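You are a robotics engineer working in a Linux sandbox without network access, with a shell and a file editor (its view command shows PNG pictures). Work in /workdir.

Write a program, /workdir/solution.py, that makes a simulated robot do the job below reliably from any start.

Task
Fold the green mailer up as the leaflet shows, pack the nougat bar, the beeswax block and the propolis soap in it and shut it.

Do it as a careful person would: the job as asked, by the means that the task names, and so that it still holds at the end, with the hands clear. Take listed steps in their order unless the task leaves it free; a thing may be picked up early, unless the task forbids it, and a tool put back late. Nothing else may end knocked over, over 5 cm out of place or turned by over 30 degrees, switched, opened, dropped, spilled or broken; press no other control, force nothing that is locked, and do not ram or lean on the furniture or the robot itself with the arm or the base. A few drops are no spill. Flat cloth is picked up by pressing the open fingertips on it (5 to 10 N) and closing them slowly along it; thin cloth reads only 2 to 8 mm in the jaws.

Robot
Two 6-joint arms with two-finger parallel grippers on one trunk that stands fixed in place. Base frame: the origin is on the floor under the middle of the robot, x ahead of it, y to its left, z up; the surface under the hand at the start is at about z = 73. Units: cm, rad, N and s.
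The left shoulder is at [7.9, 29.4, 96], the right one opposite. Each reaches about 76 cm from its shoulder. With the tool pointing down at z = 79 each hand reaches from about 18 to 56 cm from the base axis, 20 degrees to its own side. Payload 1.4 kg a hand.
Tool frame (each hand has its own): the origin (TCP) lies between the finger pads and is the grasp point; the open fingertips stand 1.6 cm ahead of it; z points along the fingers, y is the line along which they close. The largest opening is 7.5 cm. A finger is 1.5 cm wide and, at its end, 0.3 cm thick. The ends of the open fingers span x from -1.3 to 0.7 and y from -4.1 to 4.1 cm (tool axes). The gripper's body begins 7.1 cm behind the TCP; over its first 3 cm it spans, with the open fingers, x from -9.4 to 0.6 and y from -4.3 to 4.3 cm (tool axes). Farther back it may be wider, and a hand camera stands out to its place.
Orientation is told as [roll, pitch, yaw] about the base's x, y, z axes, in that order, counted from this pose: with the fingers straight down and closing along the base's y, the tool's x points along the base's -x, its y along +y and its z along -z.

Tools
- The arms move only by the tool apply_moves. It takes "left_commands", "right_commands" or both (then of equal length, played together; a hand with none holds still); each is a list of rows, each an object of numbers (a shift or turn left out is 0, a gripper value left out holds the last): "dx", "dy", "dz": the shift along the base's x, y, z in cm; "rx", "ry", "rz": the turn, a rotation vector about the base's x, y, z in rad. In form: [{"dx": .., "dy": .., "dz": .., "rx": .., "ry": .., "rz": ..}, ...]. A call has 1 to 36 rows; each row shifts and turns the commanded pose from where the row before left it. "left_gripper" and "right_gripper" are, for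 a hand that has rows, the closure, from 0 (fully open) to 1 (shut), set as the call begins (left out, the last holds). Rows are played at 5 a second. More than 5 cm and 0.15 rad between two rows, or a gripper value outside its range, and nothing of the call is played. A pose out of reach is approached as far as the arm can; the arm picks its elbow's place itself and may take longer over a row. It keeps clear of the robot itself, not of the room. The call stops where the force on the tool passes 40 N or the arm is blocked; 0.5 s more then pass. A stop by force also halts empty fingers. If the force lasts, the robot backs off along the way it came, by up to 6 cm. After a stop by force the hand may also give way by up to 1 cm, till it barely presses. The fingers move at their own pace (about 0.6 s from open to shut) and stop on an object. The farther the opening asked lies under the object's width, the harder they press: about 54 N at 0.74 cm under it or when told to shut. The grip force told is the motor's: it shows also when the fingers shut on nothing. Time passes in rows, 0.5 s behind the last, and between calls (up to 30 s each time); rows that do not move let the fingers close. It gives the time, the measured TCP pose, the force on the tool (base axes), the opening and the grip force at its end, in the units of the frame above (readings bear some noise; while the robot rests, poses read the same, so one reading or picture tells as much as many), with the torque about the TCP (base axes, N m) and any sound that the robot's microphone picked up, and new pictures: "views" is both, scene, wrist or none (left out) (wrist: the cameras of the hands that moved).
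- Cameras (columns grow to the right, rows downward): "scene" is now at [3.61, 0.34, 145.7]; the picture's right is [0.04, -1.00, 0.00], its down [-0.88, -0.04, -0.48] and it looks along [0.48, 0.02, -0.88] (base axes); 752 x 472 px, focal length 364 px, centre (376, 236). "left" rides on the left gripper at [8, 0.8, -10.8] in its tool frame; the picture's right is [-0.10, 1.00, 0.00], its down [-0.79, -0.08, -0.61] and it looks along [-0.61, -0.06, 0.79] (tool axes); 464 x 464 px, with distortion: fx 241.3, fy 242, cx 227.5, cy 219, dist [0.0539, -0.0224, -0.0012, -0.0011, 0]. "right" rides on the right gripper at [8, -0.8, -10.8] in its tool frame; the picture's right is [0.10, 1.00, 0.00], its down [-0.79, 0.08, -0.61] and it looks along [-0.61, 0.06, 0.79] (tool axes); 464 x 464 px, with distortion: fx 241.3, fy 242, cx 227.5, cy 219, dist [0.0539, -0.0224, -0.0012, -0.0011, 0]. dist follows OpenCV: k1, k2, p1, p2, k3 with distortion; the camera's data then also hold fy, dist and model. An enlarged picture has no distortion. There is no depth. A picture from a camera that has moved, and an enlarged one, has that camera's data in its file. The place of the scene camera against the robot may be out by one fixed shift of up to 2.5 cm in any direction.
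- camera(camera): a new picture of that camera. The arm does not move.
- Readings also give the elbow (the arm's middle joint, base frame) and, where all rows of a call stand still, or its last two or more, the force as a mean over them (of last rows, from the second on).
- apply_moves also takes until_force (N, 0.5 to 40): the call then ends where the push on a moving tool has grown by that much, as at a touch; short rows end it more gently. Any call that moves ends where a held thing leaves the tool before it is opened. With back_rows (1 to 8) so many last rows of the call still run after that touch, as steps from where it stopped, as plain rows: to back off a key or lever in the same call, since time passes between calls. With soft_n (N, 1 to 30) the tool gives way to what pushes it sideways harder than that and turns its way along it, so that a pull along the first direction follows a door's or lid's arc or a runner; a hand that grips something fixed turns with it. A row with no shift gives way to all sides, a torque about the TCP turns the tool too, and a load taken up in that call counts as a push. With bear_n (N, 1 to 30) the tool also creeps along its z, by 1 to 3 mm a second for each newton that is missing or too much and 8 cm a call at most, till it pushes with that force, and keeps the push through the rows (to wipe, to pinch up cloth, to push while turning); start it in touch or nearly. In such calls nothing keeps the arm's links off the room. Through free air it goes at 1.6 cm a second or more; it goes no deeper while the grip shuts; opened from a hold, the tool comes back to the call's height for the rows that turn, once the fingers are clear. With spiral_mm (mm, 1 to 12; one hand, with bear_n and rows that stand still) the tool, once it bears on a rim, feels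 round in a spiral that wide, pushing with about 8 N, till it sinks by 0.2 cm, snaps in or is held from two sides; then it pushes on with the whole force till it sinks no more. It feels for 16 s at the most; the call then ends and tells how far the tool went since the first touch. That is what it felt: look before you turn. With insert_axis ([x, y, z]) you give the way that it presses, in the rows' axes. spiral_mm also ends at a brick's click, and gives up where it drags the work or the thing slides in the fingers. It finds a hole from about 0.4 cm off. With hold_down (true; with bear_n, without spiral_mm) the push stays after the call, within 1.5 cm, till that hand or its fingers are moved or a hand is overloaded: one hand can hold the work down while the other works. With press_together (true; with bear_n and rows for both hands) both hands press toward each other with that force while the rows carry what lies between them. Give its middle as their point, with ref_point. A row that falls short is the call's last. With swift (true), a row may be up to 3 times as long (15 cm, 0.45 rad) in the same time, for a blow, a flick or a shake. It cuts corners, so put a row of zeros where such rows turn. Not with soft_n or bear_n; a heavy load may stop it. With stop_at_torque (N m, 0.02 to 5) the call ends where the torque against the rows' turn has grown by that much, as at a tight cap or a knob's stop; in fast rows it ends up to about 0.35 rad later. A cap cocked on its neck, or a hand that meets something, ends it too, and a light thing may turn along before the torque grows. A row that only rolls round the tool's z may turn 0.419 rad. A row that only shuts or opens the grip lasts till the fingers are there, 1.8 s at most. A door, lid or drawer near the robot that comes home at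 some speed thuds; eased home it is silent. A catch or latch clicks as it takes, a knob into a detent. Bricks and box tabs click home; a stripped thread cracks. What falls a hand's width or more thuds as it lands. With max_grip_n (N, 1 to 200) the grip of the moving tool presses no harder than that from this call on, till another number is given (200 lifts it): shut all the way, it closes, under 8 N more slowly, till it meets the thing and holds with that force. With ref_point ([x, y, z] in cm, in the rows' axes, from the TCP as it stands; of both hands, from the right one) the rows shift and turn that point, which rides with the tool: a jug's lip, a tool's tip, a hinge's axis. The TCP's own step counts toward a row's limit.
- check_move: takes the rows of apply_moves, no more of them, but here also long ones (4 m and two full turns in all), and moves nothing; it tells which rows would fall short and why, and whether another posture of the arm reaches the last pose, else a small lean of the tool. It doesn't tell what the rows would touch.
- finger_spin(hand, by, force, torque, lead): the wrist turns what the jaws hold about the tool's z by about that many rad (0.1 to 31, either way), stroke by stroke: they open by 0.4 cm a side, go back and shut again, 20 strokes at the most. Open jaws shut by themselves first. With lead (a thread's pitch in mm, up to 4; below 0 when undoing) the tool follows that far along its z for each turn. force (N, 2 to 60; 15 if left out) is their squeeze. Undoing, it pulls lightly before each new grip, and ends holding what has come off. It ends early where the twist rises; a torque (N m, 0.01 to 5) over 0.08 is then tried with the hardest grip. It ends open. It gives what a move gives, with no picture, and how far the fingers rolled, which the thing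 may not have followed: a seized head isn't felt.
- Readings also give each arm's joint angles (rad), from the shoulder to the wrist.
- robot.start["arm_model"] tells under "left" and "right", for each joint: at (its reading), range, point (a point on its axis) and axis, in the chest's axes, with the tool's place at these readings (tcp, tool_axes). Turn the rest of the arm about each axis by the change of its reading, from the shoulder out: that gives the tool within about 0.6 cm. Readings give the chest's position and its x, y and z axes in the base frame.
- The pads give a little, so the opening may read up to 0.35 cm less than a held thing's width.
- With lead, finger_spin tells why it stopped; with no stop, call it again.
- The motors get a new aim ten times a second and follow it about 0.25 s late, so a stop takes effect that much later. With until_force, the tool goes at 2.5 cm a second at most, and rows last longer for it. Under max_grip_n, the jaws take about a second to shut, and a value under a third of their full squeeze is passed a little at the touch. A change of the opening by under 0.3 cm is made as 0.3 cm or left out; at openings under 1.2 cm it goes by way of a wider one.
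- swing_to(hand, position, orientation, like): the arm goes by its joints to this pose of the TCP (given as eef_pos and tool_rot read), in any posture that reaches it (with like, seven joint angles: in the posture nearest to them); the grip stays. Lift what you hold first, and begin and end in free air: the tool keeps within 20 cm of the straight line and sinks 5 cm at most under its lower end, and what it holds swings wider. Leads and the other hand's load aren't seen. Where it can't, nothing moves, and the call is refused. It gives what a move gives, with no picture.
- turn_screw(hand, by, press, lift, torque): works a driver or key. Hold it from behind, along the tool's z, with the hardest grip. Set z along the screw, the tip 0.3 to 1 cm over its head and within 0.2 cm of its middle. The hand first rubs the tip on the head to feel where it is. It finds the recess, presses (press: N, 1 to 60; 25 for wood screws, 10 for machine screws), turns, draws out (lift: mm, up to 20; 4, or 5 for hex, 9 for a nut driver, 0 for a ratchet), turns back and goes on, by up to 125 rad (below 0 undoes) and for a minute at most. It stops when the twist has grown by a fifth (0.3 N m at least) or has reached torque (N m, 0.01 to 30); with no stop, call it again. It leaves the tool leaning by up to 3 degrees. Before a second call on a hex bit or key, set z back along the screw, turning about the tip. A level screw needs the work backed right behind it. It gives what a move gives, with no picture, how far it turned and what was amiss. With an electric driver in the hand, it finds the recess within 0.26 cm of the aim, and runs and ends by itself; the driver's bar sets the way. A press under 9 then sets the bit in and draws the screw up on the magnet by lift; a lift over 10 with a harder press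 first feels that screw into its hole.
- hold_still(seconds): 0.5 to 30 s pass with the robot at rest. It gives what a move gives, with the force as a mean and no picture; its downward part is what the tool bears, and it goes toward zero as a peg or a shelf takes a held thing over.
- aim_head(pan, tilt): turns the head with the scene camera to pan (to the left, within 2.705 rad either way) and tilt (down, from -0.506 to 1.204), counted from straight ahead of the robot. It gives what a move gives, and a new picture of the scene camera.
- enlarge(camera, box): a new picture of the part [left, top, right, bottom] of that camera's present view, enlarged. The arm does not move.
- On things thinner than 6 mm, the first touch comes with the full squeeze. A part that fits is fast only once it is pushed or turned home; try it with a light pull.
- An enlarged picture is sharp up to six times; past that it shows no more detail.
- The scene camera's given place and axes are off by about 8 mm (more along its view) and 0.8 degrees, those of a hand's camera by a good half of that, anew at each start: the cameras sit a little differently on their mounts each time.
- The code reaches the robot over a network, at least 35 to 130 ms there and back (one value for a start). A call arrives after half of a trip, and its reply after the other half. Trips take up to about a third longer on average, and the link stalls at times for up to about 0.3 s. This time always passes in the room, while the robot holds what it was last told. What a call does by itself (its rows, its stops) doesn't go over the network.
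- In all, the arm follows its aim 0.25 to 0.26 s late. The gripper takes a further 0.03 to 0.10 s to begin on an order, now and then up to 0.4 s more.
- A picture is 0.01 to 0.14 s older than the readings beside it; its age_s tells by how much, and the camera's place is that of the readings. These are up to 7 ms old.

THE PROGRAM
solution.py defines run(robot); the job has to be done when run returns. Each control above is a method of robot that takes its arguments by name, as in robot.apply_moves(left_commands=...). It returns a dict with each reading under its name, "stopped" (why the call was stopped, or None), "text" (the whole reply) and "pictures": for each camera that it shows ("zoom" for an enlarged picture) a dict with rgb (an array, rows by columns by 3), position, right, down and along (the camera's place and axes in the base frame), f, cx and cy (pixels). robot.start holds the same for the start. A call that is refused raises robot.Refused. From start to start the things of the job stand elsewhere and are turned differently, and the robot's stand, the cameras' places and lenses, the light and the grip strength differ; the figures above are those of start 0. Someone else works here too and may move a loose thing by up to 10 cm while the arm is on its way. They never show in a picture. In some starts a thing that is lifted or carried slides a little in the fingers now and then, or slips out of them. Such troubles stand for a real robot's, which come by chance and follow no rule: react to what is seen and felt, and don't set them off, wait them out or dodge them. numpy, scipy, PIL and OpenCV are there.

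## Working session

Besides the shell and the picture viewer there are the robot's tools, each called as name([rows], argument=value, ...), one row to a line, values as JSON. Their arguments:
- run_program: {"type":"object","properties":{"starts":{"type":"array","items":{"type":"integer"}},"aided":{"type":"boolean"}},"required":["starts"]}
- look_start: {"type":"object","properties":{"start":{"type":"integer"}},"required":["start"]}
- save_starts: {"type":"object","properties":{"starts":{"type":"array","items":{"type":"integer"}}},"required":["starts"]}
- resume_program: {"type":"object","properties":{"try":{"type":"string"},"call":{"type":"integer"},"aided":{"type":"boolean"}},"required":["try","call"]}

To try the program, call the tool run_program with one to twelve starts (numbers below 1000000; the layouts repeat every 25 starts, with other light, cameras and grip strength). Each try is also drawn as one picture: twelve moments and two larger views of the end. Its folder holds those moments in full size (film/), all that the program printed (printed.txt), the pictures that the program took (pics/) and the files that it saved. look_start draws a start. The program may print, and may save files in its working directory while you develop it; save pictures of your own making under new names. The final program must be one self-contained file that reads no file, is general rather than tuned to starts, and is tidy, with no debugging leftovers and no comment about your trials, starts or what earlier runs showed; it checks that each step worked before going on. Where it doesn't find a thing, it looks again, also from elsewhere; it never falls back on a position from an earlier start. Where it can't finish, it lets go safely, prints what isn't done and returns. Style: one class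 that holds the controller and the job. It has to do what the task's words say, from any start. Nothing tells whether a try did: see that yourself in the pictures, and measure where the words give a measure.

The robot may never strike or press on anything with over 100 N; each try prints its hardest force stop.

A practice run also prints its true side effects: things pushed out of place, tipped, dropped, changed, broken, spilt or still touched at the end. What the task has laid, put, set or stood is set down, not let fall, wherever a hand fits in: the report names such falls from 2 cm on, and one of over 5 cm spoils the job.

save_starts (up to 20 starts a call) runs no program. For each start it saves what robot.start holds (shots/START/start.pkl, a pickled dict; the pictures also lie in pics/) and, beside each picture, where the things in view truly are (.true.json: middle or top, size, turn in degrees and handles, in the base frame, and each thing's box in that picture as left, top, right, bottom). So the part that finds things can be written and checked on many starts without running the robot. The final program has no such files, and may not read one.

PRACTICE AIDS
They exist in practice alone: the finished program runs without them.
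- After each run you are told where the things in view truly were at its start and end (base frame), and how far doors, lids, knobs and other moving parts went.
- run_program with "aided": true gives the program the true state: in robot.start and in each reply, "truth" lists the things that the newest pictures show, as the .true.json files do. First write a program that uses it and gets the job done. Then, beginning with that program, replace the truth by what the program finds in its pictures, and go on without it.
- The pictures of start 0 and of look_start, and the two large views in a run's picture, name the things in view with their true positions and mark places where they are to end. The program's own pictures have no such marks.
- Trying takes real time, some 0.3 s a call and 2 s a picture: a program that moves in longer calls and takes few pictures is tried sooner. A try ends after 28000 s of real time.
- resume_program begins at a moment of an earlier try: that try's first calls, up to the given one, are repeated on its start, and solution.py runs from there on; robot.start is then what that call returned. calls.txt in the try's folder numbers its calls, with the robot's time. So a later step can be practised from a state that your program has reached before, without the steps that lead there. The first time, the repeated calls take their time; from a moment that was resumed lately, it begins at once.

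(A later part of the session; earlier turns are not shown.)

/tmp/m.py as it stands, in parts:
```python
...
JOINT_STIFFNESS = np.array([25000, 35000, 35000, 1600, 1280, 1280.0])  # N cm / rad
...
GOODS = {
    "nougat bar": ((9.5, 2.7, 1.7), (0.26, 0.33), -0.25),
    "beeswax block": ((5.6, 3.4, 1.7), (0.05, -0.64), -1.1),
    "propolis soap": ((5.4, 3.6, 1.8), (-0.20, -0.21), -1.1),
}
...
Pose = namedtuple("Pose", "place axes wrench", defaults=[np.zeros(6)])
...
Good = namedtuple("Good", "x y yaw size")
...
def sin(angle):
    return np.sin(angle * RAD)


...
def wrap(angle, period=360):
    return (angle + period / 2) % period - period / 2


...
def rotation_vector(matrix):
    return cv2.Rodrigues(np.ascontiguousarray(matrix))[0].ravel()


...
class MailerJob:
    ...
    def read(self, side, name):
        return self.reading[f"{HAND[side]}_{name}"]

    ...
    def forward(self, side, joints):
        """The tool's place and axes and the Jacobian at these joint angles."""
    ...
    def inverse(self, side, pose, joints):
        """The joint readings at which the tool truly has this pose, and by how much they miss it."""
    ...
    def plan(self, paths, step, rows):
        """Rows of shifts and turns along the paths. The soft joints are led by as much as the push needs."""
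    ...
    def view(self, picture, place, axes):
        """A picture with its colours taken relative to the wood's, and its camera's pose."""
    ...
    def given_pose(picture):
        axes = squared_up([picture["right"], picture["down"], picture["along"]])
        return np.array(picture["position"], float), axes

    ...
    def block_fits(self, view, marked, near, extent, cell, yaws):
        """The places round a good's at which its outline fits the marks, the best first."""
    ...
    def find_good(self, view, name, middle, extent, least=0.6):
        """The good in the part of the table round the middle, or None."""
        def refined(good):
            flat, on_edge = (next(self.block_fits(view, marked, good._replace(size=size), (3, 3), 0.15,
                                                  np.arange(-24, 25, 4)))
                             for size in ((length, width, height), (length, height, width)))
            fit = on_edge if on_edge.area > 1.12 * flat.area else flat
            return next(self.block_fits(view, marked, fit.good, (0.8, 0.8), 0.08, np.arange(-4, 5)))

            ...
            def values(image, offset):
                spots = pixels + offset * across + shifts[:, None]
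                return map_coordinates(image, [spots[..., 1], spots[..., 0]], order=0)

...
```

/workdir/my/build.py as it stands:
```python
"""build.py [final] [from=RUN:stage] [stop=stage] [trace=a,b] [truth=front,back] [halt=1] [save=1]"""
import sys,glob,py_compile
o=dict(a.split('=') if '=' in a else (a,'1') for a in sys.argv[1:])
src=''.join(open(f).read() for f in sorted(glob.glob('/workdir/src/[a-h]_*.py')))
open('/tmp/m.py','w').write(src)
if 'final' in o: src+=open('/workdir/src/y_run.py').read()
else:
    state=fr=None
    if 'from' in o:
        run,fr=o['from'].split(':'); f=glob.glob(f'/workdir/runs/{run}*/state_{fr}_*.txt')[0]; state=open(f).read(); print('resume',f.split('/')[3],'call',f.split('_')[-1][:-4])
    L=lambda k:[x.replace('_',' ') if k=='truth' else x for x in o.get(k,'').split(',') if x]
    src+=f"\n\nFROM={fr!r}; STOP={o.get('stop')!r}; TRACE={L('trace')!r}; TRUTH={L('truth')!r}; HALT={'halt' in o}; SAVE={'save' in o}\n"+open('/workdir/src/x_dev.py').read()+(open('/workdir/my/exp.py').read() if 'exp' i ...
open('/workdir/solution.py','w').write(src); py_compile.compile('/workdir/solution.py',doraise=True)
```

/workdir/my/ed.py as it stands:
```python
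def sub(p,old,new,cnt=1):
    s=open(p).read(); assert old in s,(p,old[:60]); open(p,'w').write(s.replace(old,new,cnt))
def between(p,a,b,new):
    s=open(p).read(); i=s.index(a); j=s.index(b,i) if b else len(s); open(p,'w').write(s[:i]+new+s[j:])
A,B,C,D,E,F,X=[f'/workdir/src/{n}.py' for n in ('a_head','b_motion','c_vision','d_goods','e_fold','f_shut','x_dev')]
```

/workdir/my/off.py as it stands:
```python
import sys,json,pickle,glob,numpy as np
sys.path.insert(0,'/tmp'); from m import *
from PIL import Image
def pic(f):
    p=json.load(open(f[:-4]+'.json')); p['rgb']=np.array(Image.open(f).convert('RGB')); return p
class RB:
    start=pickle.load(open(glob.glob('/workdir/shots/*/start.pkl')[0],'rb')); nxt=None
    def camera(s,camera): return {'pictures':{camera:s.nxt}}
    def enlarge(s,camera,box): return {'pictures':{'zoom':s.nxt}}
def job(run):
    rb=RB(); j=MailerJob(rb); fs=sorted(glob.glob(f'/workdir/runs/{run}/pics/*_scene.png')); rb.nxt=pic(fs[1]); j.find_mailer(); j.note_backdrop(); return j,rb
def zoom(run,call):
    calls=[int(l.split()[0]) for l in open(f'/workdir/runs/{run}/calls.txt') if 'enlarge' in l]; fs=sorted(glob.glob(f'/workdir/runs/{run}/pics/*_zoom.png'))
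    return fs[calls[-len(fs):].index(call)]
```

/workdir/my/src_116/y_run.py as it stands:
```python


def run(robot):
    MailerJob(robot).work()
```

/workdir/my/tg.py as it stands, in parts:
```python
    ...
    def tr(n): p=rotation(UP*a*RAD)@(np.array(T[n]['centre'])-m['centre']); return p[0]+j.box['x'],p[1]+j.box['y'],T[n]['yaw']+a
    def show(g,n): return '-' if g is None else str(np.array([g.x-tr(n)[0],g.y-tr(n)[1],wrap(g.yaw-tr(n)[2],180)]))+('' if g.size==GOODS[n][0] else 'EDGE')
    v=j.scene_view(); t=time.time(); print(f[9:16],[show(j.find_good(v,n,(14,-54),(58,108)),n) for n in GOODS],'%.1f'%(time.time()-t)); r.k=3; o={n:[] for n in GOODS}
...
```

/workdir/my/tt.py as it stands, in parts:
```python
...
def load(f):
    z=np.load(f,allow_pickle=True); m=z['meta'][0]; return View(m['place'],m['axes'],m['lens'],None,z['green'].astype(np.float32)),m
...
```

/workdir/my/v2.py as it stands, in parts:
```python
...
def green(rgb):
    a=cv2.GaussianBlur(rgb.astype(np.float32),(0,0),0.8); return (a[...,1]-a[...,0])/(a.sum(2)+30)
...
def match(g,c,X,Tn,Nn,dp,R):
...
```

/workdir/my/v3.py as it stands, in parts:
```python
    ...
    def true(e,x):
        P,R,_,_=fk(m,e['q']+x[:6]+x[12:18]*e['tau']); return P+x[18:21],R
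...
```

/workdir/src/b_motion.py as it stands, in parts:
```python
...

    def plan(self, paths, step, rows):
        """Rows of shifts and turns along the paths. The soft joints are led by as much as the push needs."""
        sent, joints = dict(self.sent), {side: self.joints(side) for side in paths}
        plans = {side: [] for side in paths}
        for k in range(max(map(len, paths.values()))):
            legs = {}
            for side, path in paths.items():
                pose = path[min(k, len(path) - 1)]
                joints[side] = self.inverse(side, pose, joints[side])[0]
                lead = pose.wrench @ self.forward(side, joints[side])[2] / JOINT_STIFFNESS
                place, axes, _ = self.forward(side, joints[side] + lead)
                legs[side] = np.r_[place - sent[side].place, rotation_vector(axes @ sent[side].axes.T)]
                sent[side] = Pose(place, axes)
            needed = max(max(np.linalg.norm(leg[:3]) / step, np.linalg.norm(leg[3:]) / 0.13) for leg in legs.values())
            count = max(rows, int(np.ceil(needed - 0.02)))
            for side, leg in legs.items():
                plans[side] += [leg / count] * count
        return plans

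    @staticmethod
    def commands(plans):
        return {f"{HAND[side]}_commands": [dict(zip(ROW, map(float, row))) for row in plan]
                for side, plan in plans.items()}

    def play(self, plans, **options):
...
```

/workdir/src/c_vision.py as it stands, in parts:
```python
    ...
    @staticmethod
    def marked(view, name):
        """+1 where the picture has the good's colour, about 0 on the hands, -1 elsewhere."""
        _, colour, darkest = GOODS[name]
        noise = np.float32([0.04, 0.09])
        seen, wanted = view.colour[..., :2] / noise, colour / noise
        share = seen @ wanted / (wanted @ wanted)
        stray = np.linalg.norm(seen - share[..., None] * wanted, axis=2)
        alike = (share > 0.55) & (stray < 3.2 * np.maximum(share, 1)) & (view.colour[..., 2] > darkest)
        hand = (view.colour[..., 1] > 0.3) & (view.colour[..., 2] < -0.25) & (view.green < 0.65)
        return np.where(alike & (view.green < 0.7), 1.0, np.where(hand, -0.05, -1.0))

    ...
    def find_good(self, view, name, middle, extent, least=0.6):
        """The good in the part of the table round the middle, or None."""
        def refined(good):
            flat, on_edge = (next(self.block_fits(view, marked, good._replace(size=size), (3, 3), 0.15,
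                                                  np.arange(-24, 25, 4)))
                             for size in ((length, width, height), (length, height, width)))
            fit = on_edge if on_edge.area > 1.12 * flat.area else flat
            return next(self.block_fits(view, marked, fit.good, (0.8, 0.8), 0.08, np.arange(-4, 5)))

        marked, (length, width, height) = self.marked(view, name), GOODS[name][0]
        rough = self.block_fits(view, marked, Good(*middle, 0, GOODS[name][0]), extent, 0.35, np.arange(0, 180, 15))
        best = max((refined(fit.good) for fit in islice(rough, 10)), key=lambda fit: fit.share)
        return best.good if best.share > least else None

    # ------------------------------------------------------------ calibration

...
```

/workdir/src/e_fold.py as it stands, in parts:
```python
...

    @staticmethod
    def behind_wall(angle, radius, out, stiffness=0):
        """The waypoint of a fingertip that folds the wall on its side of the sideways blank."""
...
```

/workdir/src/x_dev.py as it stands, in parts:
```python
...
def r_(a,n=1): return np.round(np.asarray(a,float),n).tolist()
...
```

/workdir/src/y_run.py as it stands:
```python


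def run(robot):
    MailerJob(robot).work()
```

resume_program(try="135_start104", call=25)

```text
start 104: the program ran to its end; ended at 66 s after 49 calls; force stops 0; side effects: none; picture: runs/146_start104/film.png
truly, at the start (base frame, cm): green mailer middle [45.9, -2.7, 73.1], turned 117.0 degrees; nougat bar middle [44.2, 19.8, 73.8], turned -15.0 degrees; green mailer inside top [45.5, -2.9, 73.3], turned 117.0 degrees; beeswax block middle [31.6, 18.8, 73.8], turned -82.0 degrees; propolis soap middle [59.1, -31.2, 73.9], turned -105.0 degrees; green mailer left lid wing middle [37.4, -17.0, 73.1], turned to 0.0 degrees (shut 90.0, open 0.0); green mailer lid middle [33.4, -9.0, 73.1], turned to -0.0 degrees (shut 90.0, open 0.0); green mailer left back ear middle [44.2, -14.7, 73.1], turned to 0.0 degrees (shut 90.0, open 0.0); green mailer tuck flap middle [27.6, -11.9, 73.1], turned to -0.0 degrees (shut 90.0, open 0.0); green mailer back wall middle [39.5, -5.9, 73.1], turned to -0.0 degrees (shut 90.0, open 0.0); green mailer right inner wall middle [38.6, 11.7, 73.1], turned to 0.0 degrees (shut 90.0, open 0.0); green mailer right back ear middle [35.2, 3.1, 73.1], turned to 0.0 degrees (shut 90.0, open 0.0); green mailer left outer wall middle [50.7, -12.3, 73.1], turned to -0.0 degrees (shut 90.0, open 0.0); green mailer right wall top middle [39.8, 9.3, 73.1], turned to -0.0 degrees (shut 90.0, open 0.0); green mailer right lid wing middle [29.4, -1.1, 73.1], turned to 0.0 degrees (shut 90.0, open 0.0); green mailer left wall top middle [51.9, -14.8, 73.1], turned to -0.0 degrees (shut 90.0, open 0.0)
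truly, at the end (base frame, cm): green mailer middle [45.9, -2.7, 73.1], turned 117.0 degrees; nougat bar middle [44.2, 19.8, 73.8], turned -15.0 degrees; green mailer inside top [45.5, -2.9, 73.3], turned 117.0 degrees; beeswax block middle [31.6, 18.8, 73.8], turned -82.0 degrees; propolis soap middle [59.1, -31.2, 73.9], turned -105.0 degrees; green mailer left inner wall middle [53.1, -17.1, 73.1], turned to -0.0 degrees (shut 90.0, open 0.0); green mailer right inner wall middle [38.6, 11.7, 73.1], turned to 0.0 degrees (shut 90.0, open 0.0); green mailer left wall top middle [51.9, -14.8, 73.1], turned to -0.0 degrees (shut 90.0, open 0.0); green mailer right wall top middle [39.8, 9.3, 73.1], turned to -0.0 degrees (shut 90.0, open 0.0); green mailer left outer wall middle [50.7, -12.3, 73.1], turned to -0.0 degrees (shut 90.0, open 0.0); green mailer right outer wall middle [41.0, 6.9, 73.1], turned to -0.0 degrees (shut 90.0, open 0.0); green mailer left back ear middle [44.2, -14.7, 73.1], turned to 0.0 degrees (shut 90.0, open 0.0); green mailer right front ear middle [47.5, 9.3, 73.1], turned to -0.0 degrees (shut 90.0, open 0.0); green mailer left front ear middle [56.5, -8.5, 73.1], turned to -0.0 degrees (shut 90.0, open 0.0); green mailer right back ear middle [35.2, 3.1, 73.1], turned to 0.0 degrees (shut 90.0, open 0.0); green mailer left lid wing middle [37.4, -17.0, 73.1], turned to 0.0 degrees (shut 90.0, open 0.0)
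truly, parts that move: green mailer left lid wing turns from 90 (shut) to 0 (open) degrees: 0 at the start, 0 to 0 on the way, 0 at the end; green mailer lid turns from 90 (shut) to 0 (open) degrees: -0 at the start, -0 to -0 on the way, -0 at the end; green mailer left back ear turns from 90 (shut) to 0 (open) degrees: 0 at the start, 0 to 0 on the way, 0 at the end; green mailer tuck flap turns from 90 (shut) to 0 (open) degrees: -0 at the start, -0 to -0 on the way, -0 at the end; green mailer back wall turns from 90 (shut) to 0 (open) degrees: -0 at the start, -0 to -0 on the way, -0 at the end; green mailer right inner wall turns from 90 (shut) to 0 (open) degrees: 0 at the start, 0 to 0 on the way, 0 at the end; green mailer right back ear turns from 90 (shut) to 0 (open) degrees: 0 at the start, 0 to 0 on the way, 0 at the end; green mailer left outer wall turns from 90 (shut) to 0 (open) degrees: -0 at the start, -0 to -0 on the way, -0 at the end
```

```bash
cd /workdir && cat runs/146_start104/log.txt | tr -d "'" | sed 's/np.float64//g' | cut -c1-300; sed -n 28,45p runs/146_start104/calls.txt | awk '{printf "%s %s; ",$2,$4}'
```

```text
== clear_table call 25 t 0
(4,0) 4.0 [[58,-38],[59,-37],[56,-34],[51,-30],[45,-27],[40,-24],[28,-17],[23,-14],[18,-11],[-2,3],[-2,3],[-2,3]] [(85.1),(85.4),(85.4),(85.4),(85.4),(85.4),(85.4),(85.4),(85.3),(85.2),(85.2),(85.2)]
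(4,1) 3.9 [[5,-1],[1,1],[0,1],[0,1],[0,1],[0,1],[0,1],[0,1],[0,1],[0,1],[0,1],[0,1]] [(85.9),(85.8),(85.8),(85.8),(85.8),(85.8),(85.8),(85.8),(85.8),(85.8),(85.8),(85.8)]
(2,0) 3.8 [[40,-23],[33,-19],[28,-16],[23,-13],[16,-9],[11,-5],[4,-1],[0,2],[0,2],[0,2],[0,2],[0,2]] [(85.5),(85.5),(85.5),(85.5),(85.5),(85.5),(85.5),(85.4),(85.4),(85.4),(85.4),(85.4)]
END 74 65.8 5
32.4 apply_moves; 32.5 camera; 32.7 camera; 32.8 camera; 32.9 camera; 33.0 camera; 33.1 camera; 33.3 camera; 33.4 camera; 33.5 camera; 34.1 camera; 34.8 camera; 35.3 camera; 37.9 hold_still; 40.1 apply_moves; 42.7 hold_still; 44.9 apply_moves; 46.5 apply_moves; 
```

```bash
cd /workdir && python - <<'EOF'
exec(open('my/ed.py').read())
between(B,'    def plan(self','    @staticmethod\n    def commands','''    def plan(self, paths, step, rows):
        """Rows of shifts and turns along the paths. The soft joints are led by as much as the push needs."""
        def stretch(side):
            return 1 / max(np.sin(joints[side][2]), 0.25)

        sent, joints = dict(self.sent), {side: self.joints(side) for side in paths}
        plans = {side: [] for side in paths}
        for k in range(max(map(len, paths.values()))):
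            legs, needed = {}, []
            for side, path in paths.items():
                pose, before = path[min(k, len(path) - 1)], stretch(side)
                joints[side] = self.inverse(side, pose, joints[side])[0]
                lead = pose.wrench @ self.forward(side, joints[side])[2] / JOINT_STIFFNESS
                place, axes, _ = self.forward(side, joints[side] + lead)
                shift, turn = place - sent[side].place, rotation_vector(axes @ sent[side].axes.T)
                legs[side], sent[side] = np.r_[shift, turn], Pose(place, axes)
                # A nearly straight arm keeps to its readings only while it moves slowly.
                needed += [np.linalg.norm(shift) / step, np.linalg.norm(turn) / 0.13, 10 * abs(stretch(side) - before)]
            count = max(rows, int(np.ceil(max(needed) - 0.02)))
            for side, leg in legs.items():
                plans[side] += [leg / count] * count
        return plans

''')
sub(C,'''    def marked(view, name):
        """+1 where the picture has the good's colour, about 0 on the hands, -1 elsewhere."""''','''    def marked(view, name, tint):
        """+1 where the picture has at least this share of the good's colour, about 0 on the hands, -1 elsewhere."""''')
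sub(C,'alike = (share > 0.55)','alike = (share > tint)')
between(C,'        marked, (length, width, height) = self.marked','    # ------------------------------------------------------------ calibration','''        length, width, height = size = GOODS[name][0]
        # A face that mirrors a lamp keeps only a faint tint.
        for tint in (0.55, 0.22):
            marked = self.marked(view, name, tint)
            rough = self.block_fits(view, marked, Good(*middle, 0, size), extent, 0.35, np.arange(0, 180, 15))
            best = max((refined(fit.good) for fit in islice(rough, 10)), key=lambda fit: fit.share)
            if best.share > (least if tint > 0.5 else 0.7):
                return best.good
        return None

''')
EOF
python my/build.py from=135_start104:clear_table halt stop=lay_sideways; cat > /tmp/t.py <<'EOF'
exec(open('/workdir/my/off.py').read())
import re
j=MailerJob(RB()); full={n[:3]:n for n in GOODS}; ims=[]
def shares(v,name,xy):
    o=[]
    for tint in (.55,.22):
        m=j.marked(v,name,tint); size=GOODS[name][0]
        best=max((next(j.block_fits(v,m,next(j.block_fits(v,m,f.good,(3,3),.15,np.arange(-24,25,4))).good,(.8,.8),.08,np.arange(-4,5))) for f in islice(j.block_fits(v,m,Good(*xy,0,size),(28,28),.35,np.arange(0,180,15)),5)),key=lambda f:f.share)
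        o.append((round(float(best.share),2),np.round(np.array(best.good[:2])-xy,1).tolist()))
    return o
for run in ('135_start101','135_start104','135_start106','115_start112','114_start105'):
    calls=[l.split() for l in open(f'/workdir/runs/{run}/calls.txt')]; 
    for l in open(f'/workdir/runs/{run}/log.txt'):
        m=re.match(r' G(\d+) approach:\d+ (\w+) None +\[([-\d.]+),([-\d.]+)',l)
        if not m: continue
        xy=np.array([float(m[3]),float(m[4])]); 
        for f in sorted(glob.glob(f'/workdir/runs/{run}/pics/*_right.png')+glob.glob(f'/workdir/runs/{run}/pics/*_left.png')):
            J=json.load(open(f[:-4]+'.json')); P=np.array(J['position']); a=np.array(J['along']); hit=P+a*(74-P[2])/a[2]
            if int(m[1])<=int(f.split('/')[-1].split('_')[0])<int(m[1])*1.3 and f not in ims and np.linalg.norm(hit[:2]-xy)<12:
                ims.append(f); p=pic(f); v=j.view(p,*j.given_pose(p)); name=full[m[2]]
                print(run[-3:],f[-13:-4],m[2],shares(v,name,xy),'others',[shares(v,n,xy)[1][0] for n in GOODS if n!=name]); break
EOF
python /tmp/t.py
```

```text
resume 135_start104 call 25
101 /035_left bee [(0.0, [-11.9, 15.4]), (0.84, [-0.4, -0.5])] others [0.62, 0.16]
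101 /042_left bee [(0.0, [-5.0, 15.0]), (0.39, [0.0, -0.3])] others [0.21, 0.35]
101 /049_left bee [(0.0, [-15.9, 5.9]), (0.39, [0.0, -0.3])] others [0.21, 0.39]
104 035_right pro [(0.26, [-4.1, -2.3]), (0.34, [-4.1, -2.2])] others [0.41, 0.0]
104 042_right pro [(0.28, [-4.3, -2.6]), (0.35, [-4.3, -1.7])] others [0.43, 0.0]
104 068_right pro [(0.31, [-3.4, -3.0]), (0.42, [-3.4, -2.9])] others [0.57, 0.0]
104 /120_left bee [(0.0, [15.7, 6.8]), (0.64, [-0.4, 0.0])] others [0.38, 0.62]
104 /127_left bee [(0.0, [-15.6, 5.6]), (0.72, [-0.4, -0.1])] others [0.42, 0.69]
106 /404_left nou [(0.44, [-0.4, -0.1]), (0.49, [-0.4, -0.2])] others [0.0, 0.0]
112 /034_left bee [(0.0, [-10.6, 11.1]), (0.5, [-0.2, 0.2])] others [0.61, 0.3]
112 /041_left bee [(0.0, [15.2, 7.1]), (0.51, [-0.1, 0.1])] others [0.64, 0.36]
105 074_right pro [(0.0, [-14.3, -3.7]), (0.0, [-11.5, -6.0])] others [0.06, 0.0]
105 091_right pro [(0.0, [-13.8, -5.5]), (0.0, [-13.1, 8.1])] others [0.04, 0.0]
```

```bash
cd /workdir && cat > /tmp/t2.py <<'EOF'
exec(open('/workdir/my/off.py').read())
j=MailerJob(RB()); top=[];bot=[]
for f,name in (('135_start101/pics/042_left','beeswax block'),('115_start112/pics/034_left','beeswax block'),('135_start106/pics/404_left','nougat bar'),('114_start105/pics/074_right','propolis soap')):
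    p=pic(f'/workdir/runs/{f}.png'); v=j.view(p,*j.given_pose(p)); m=j.marked(v,name,.22)
    im=p['rgb'].copy(); top.append(im[20:300,90:370].copy()); im[m>0]=[0,0,255]; bot.append(im[20:300,90:370])
    print([v.colour[y-2:y+3,225:230].mean((0,1)).round(2).tolist() for y in (90,130,160,190)])
Image.fromarray(np.vstack([np.hstack(top),np.hstack(bot)])).resize((900,450)).save('/workdir/my/m.png')
EOF
python /tmp/t2.py
```

```text
[[0.009999999776482582, 0.05000000074505806, -0.11999999731779099], [-0.10999999940395355, -1.100000023841858, -0.699999988079071], [0.07000000029802322, -0.17000000178813934, 0.23000000417232513], [0.09000000357627869, -0.1899999976158142, 0.25999999046325684]]
[[0.009999999776482582, 0.029999999329447746, -0.1899999976158142], [-0.1899999976158142, -0.46000000834465027, -1.3600000143051147], [0.09000000357627869, -0.20000000298023224, 0.23999999463558197], [0.09000000357627869, -0.23000000417232513, 0.3499999940395355]]
[[-0.009999999776482582, 0.019999999552965164, 0.03999999910593033], [-0.019999999552965164, -0.009999999776482582, 0.0], [-0.0, 0.0, -0.07000000029802322], [-0.009999999776482582, -0.019999999552965164, -0.03999999910593033]]
[[0.28999999165534973, 0.49000000953674316, -0.44999998807907104], [0.30000001192092896, 0.49000000953674316, -0.5799999833106995], [0.28999999165534973, 0.47999998927116394, -0.75], [0.2800000011920929, 0.4699999988079071, -1.0499999523162842]]
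```

View /workdir/my/m.png

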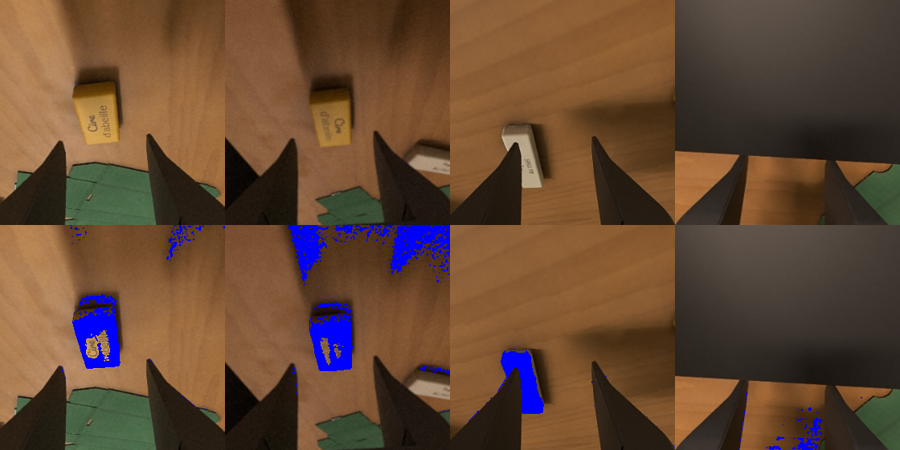

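```bash
cd /workdir && python - <<'EOF'
exec(open('my/ed.py').read())
between(A,'# Size, colour as log','CARD_COLOUR','''# The goods' sizes, and their tints: log(G/R), log(B/G) and the least log brightness, all over the wood's.
GOODS = {"nougat bar": (9.5, 2.7, 1.7), "beeswax block": (5.6, 3.4, 1.7), "propolis soap": (5.4, 3.6, 1.8)}
TINTS = {
    "nougat bar": [(0.26, 0.33, -0.25)],
    "beeswax block": [(0.05, -0.64, -1.3), (0.08, -0.19, 0.05)],  # The second is that of its gloss.
    "propolis soap": [(-0.20, -0.21, -1.1)],
}
''')
between(C,'    def marked(view','    def block_fits','''    def marked(view, name):
        """+1 where the picture has the good's colour, about 0 on the hands, -1 elsewhere."""
        noise, alike = np.float32([0.04, 0.09]), np.zeros(view.green.shape, np.uint8)
        for *colour, darkest in TINTS[name]:
            seen, wanted = view.colour[..., :2] / noise, colour / noise
            share = seen @ wanted / (wanted @ wanted)
            stray = np.linalg.norm(seen - share[..., None] * wanted, axis=2)
            alike |= ((share > 0.55) & (stray < 3.2 * np.maximum(share, 1)) & (view.colour[..., 2] > darkest)
                      & (view.green < 0.7))
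        # Drop specks, and fill in the print.
        alike = cv2.morphologyEx(cv2.medianBlur(alike, 3), cv2.MORPH_CLOSE, np.ones((7, 7)))
        hand = (view.colour[..., 1] > 0.3) & (view.colour[..., 2] < -0.25) & (view.green < 0.65)
        return np.where(alike, 1.0, np.where(hand, -0.05, -1.0))

''')
between(C,'        length, width, height = size = GOODS','    # ------------------------------------------------------------ calibration','''        marked, (length, width, height) = self.marked(view, name), GOODS[name]
        rough = self.block_fits(view, marked, Good(*middle, 0, GOODS[name]), extent, 0.35, np.arange(0, 180, 15))
        best = max((refined(fit.good) for fit in islice(rough, 10)), key=lambda fit: fit.share)
        return best.good if best.share > least else None

''')
EOF
grep -n "GOODS\[" src/*.py | cut -c1-120; python my/build.py from=135_start104:clear_table halt stop=lay_sideways; sed -i 's/for tint in (.55,.22)/for tint in (1,)/; s/j.marked(v,name,tint); size=GOODS\[name\]\[0\]/j.marked(v,name); size=GOODS[name]/; s/xy)\[1\]\[0\]/xy)[0][0]/' /tmp/t.py; python /tmp/t.py | grep -v pro; ls shots | tr '\n' ' '; ls shots/200/ shots/200/pics; python -c "
import json;print(json.load(open('/workdir/shots/200/pics/000_scene.true.json'))[1])"
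```

```text
src/c_vision.py:362:        marked, (length, width, height) = self.marked(view, name), GOODS[name]
src/c_vision.py:363:        rough = self.block_fits(view, marked, Good(*middle, 0, GOODS[name]), extent, 0.35, np.arange
resume 135_start104 call 25
101 /035_left bee [(0.91, [-0.4, -0.5])] others [0.64, 0.0]
101 /042_left bee [(0.9, [0.0, -0.3])] others [0.01, 0.0]
101 /049_left bee [(0.84, [0.0, -0.3])] others [0.01, 0.0]
104 /120_left bee [(0.93, [-0.4, 0.1])] others [0.13, 0.0]
104 /127_left bee [(0.95, [-0.4, 0.0])] others [0.13, 0.11]
106 /404_left nou [(0.44, [-0.4, -0.1])] others [0.0, 0.0]
112 /034_left bee [(0.7, [-0.2, 0.0])] others [0.12, 0.01]
112 /041_left bee [(0.7, [-0.2, -0.0])] others [0.13, 0.03]
0 1 10 11 12 13 14 15 16 17 18 19 2 20 200 201 202 203 204 205 206 207 208 209 21 210 211 212 213 214 215 216 217 218 219 22 23 24 3 4 5 6 7 8 9 shots/200/:
pics
start.pkl

shots/200/pics:
000_left.json
000_left.png
000_left.true.json
000_right.json
000_right.png
000_right.true.json
000_scene.json
000_scene.png
000_scene.true.jsonTraceback (most recent call last):
  File "<string>", line 2, in <module>
    import json;print(json.load(open('/workdir/shots/200/pics/000_scene.true.json'))[1])
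                      ~~~~~~~~~~~~~~~~~~~~~~~~~~~~~~~~~~~~~~~~~~~~~~~~~~~~~~~~~~~~~~^^^
KeyError: 1
```

```bash
cd /workdir && cat > my/greg.py <<'EOF'
exec(open('/workdir/my/off.py').read())
from multiprocessing import Pool
def one(d):
    j=MailerJob(RB()); p=pic(d+'/pics/000_scene.png'); v=j.view(p,*j.given_pose(p)); T=json.load(open(d+'/pics/000_scene.true.json')); T=T if isinstance(T,list) else next(x for x in T.values() if isinstance(x,list)); T={t['name']:t for t in T}; o=[]
    for n in GOODS:
        g=j.find_good(v,n,(43,0),(58,116)); t=T.get(n)
        if g is None: o.append('miss' if t else 'hid'); continue
        if not t: o.append(f'FALSE {d[-3:]} {n} {g[:2]}'); continue
        e=np.hypot(g.x-t['centre'][0],g.y-t['centre'][1]); a=abs(wrap(g.yaw-t['yaw'],180))
        o.append('ok' if e<4 and a<10 and g.size==GOODS[n] else f'BAD {d[-3:]} {n} {e:.1f} {a:.0f} {g.size}')
    return o
from collections import Counter
with Pool(4) as P: print(Counter(sum(P.map(one,sorted(glob.glob('/workdir/shots/*'))),[])))
EOF
python my/greg.py; cp /tmp/m.py /tmp/m_new.py; head -n $(grep -n "^FROM=" runs/135_start101/solution.py | cut -d: -f1) runs/135_start101/solution.py > /tmp/m.py; sed 's/g.size==GOODS\[n\]/g.size==GOODS[n][0]/' my/greg.py > /tmp/greg0.py; python /tmp/greg0.py; cp /tmp/m_new.py /tmp/m.py
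```

```text
Counter({'ok': 95, 'miss': 36, 'BAD /13 nougat bar 4.6 1 (9.5, 2.7, 1.7)': 1, 'BAD 200 nougat bar 4.5 1 (9.5, 2.7, 1.7)': 1, 'BAD 200 beeswax block 4.5 3 (5.6, 3.4, 1.7)': 1, 'BAD 200 propolis soap 4.1 2 (5.4, 3.6, 1.8)': 1})
Counter({'ok': 95, 'miss': 36, 'BAD /13 nougat bar 4.6 1 (9.5, 2.7, 1.7)': 1, 'BAD 200 nougat bar 4.5 1 (9.5, 2.7, 1.7)': 1, 'BAD 200 beeswax block 4.4 3 (5.6, 3.4, 1.7)': 1, 'BAD 200 propolis soap 4.1 2 (5.4, 3.6, 1.8)': 1})
```

```bash
cd /workdir
python my/build.py
```

```text
(no output)
```

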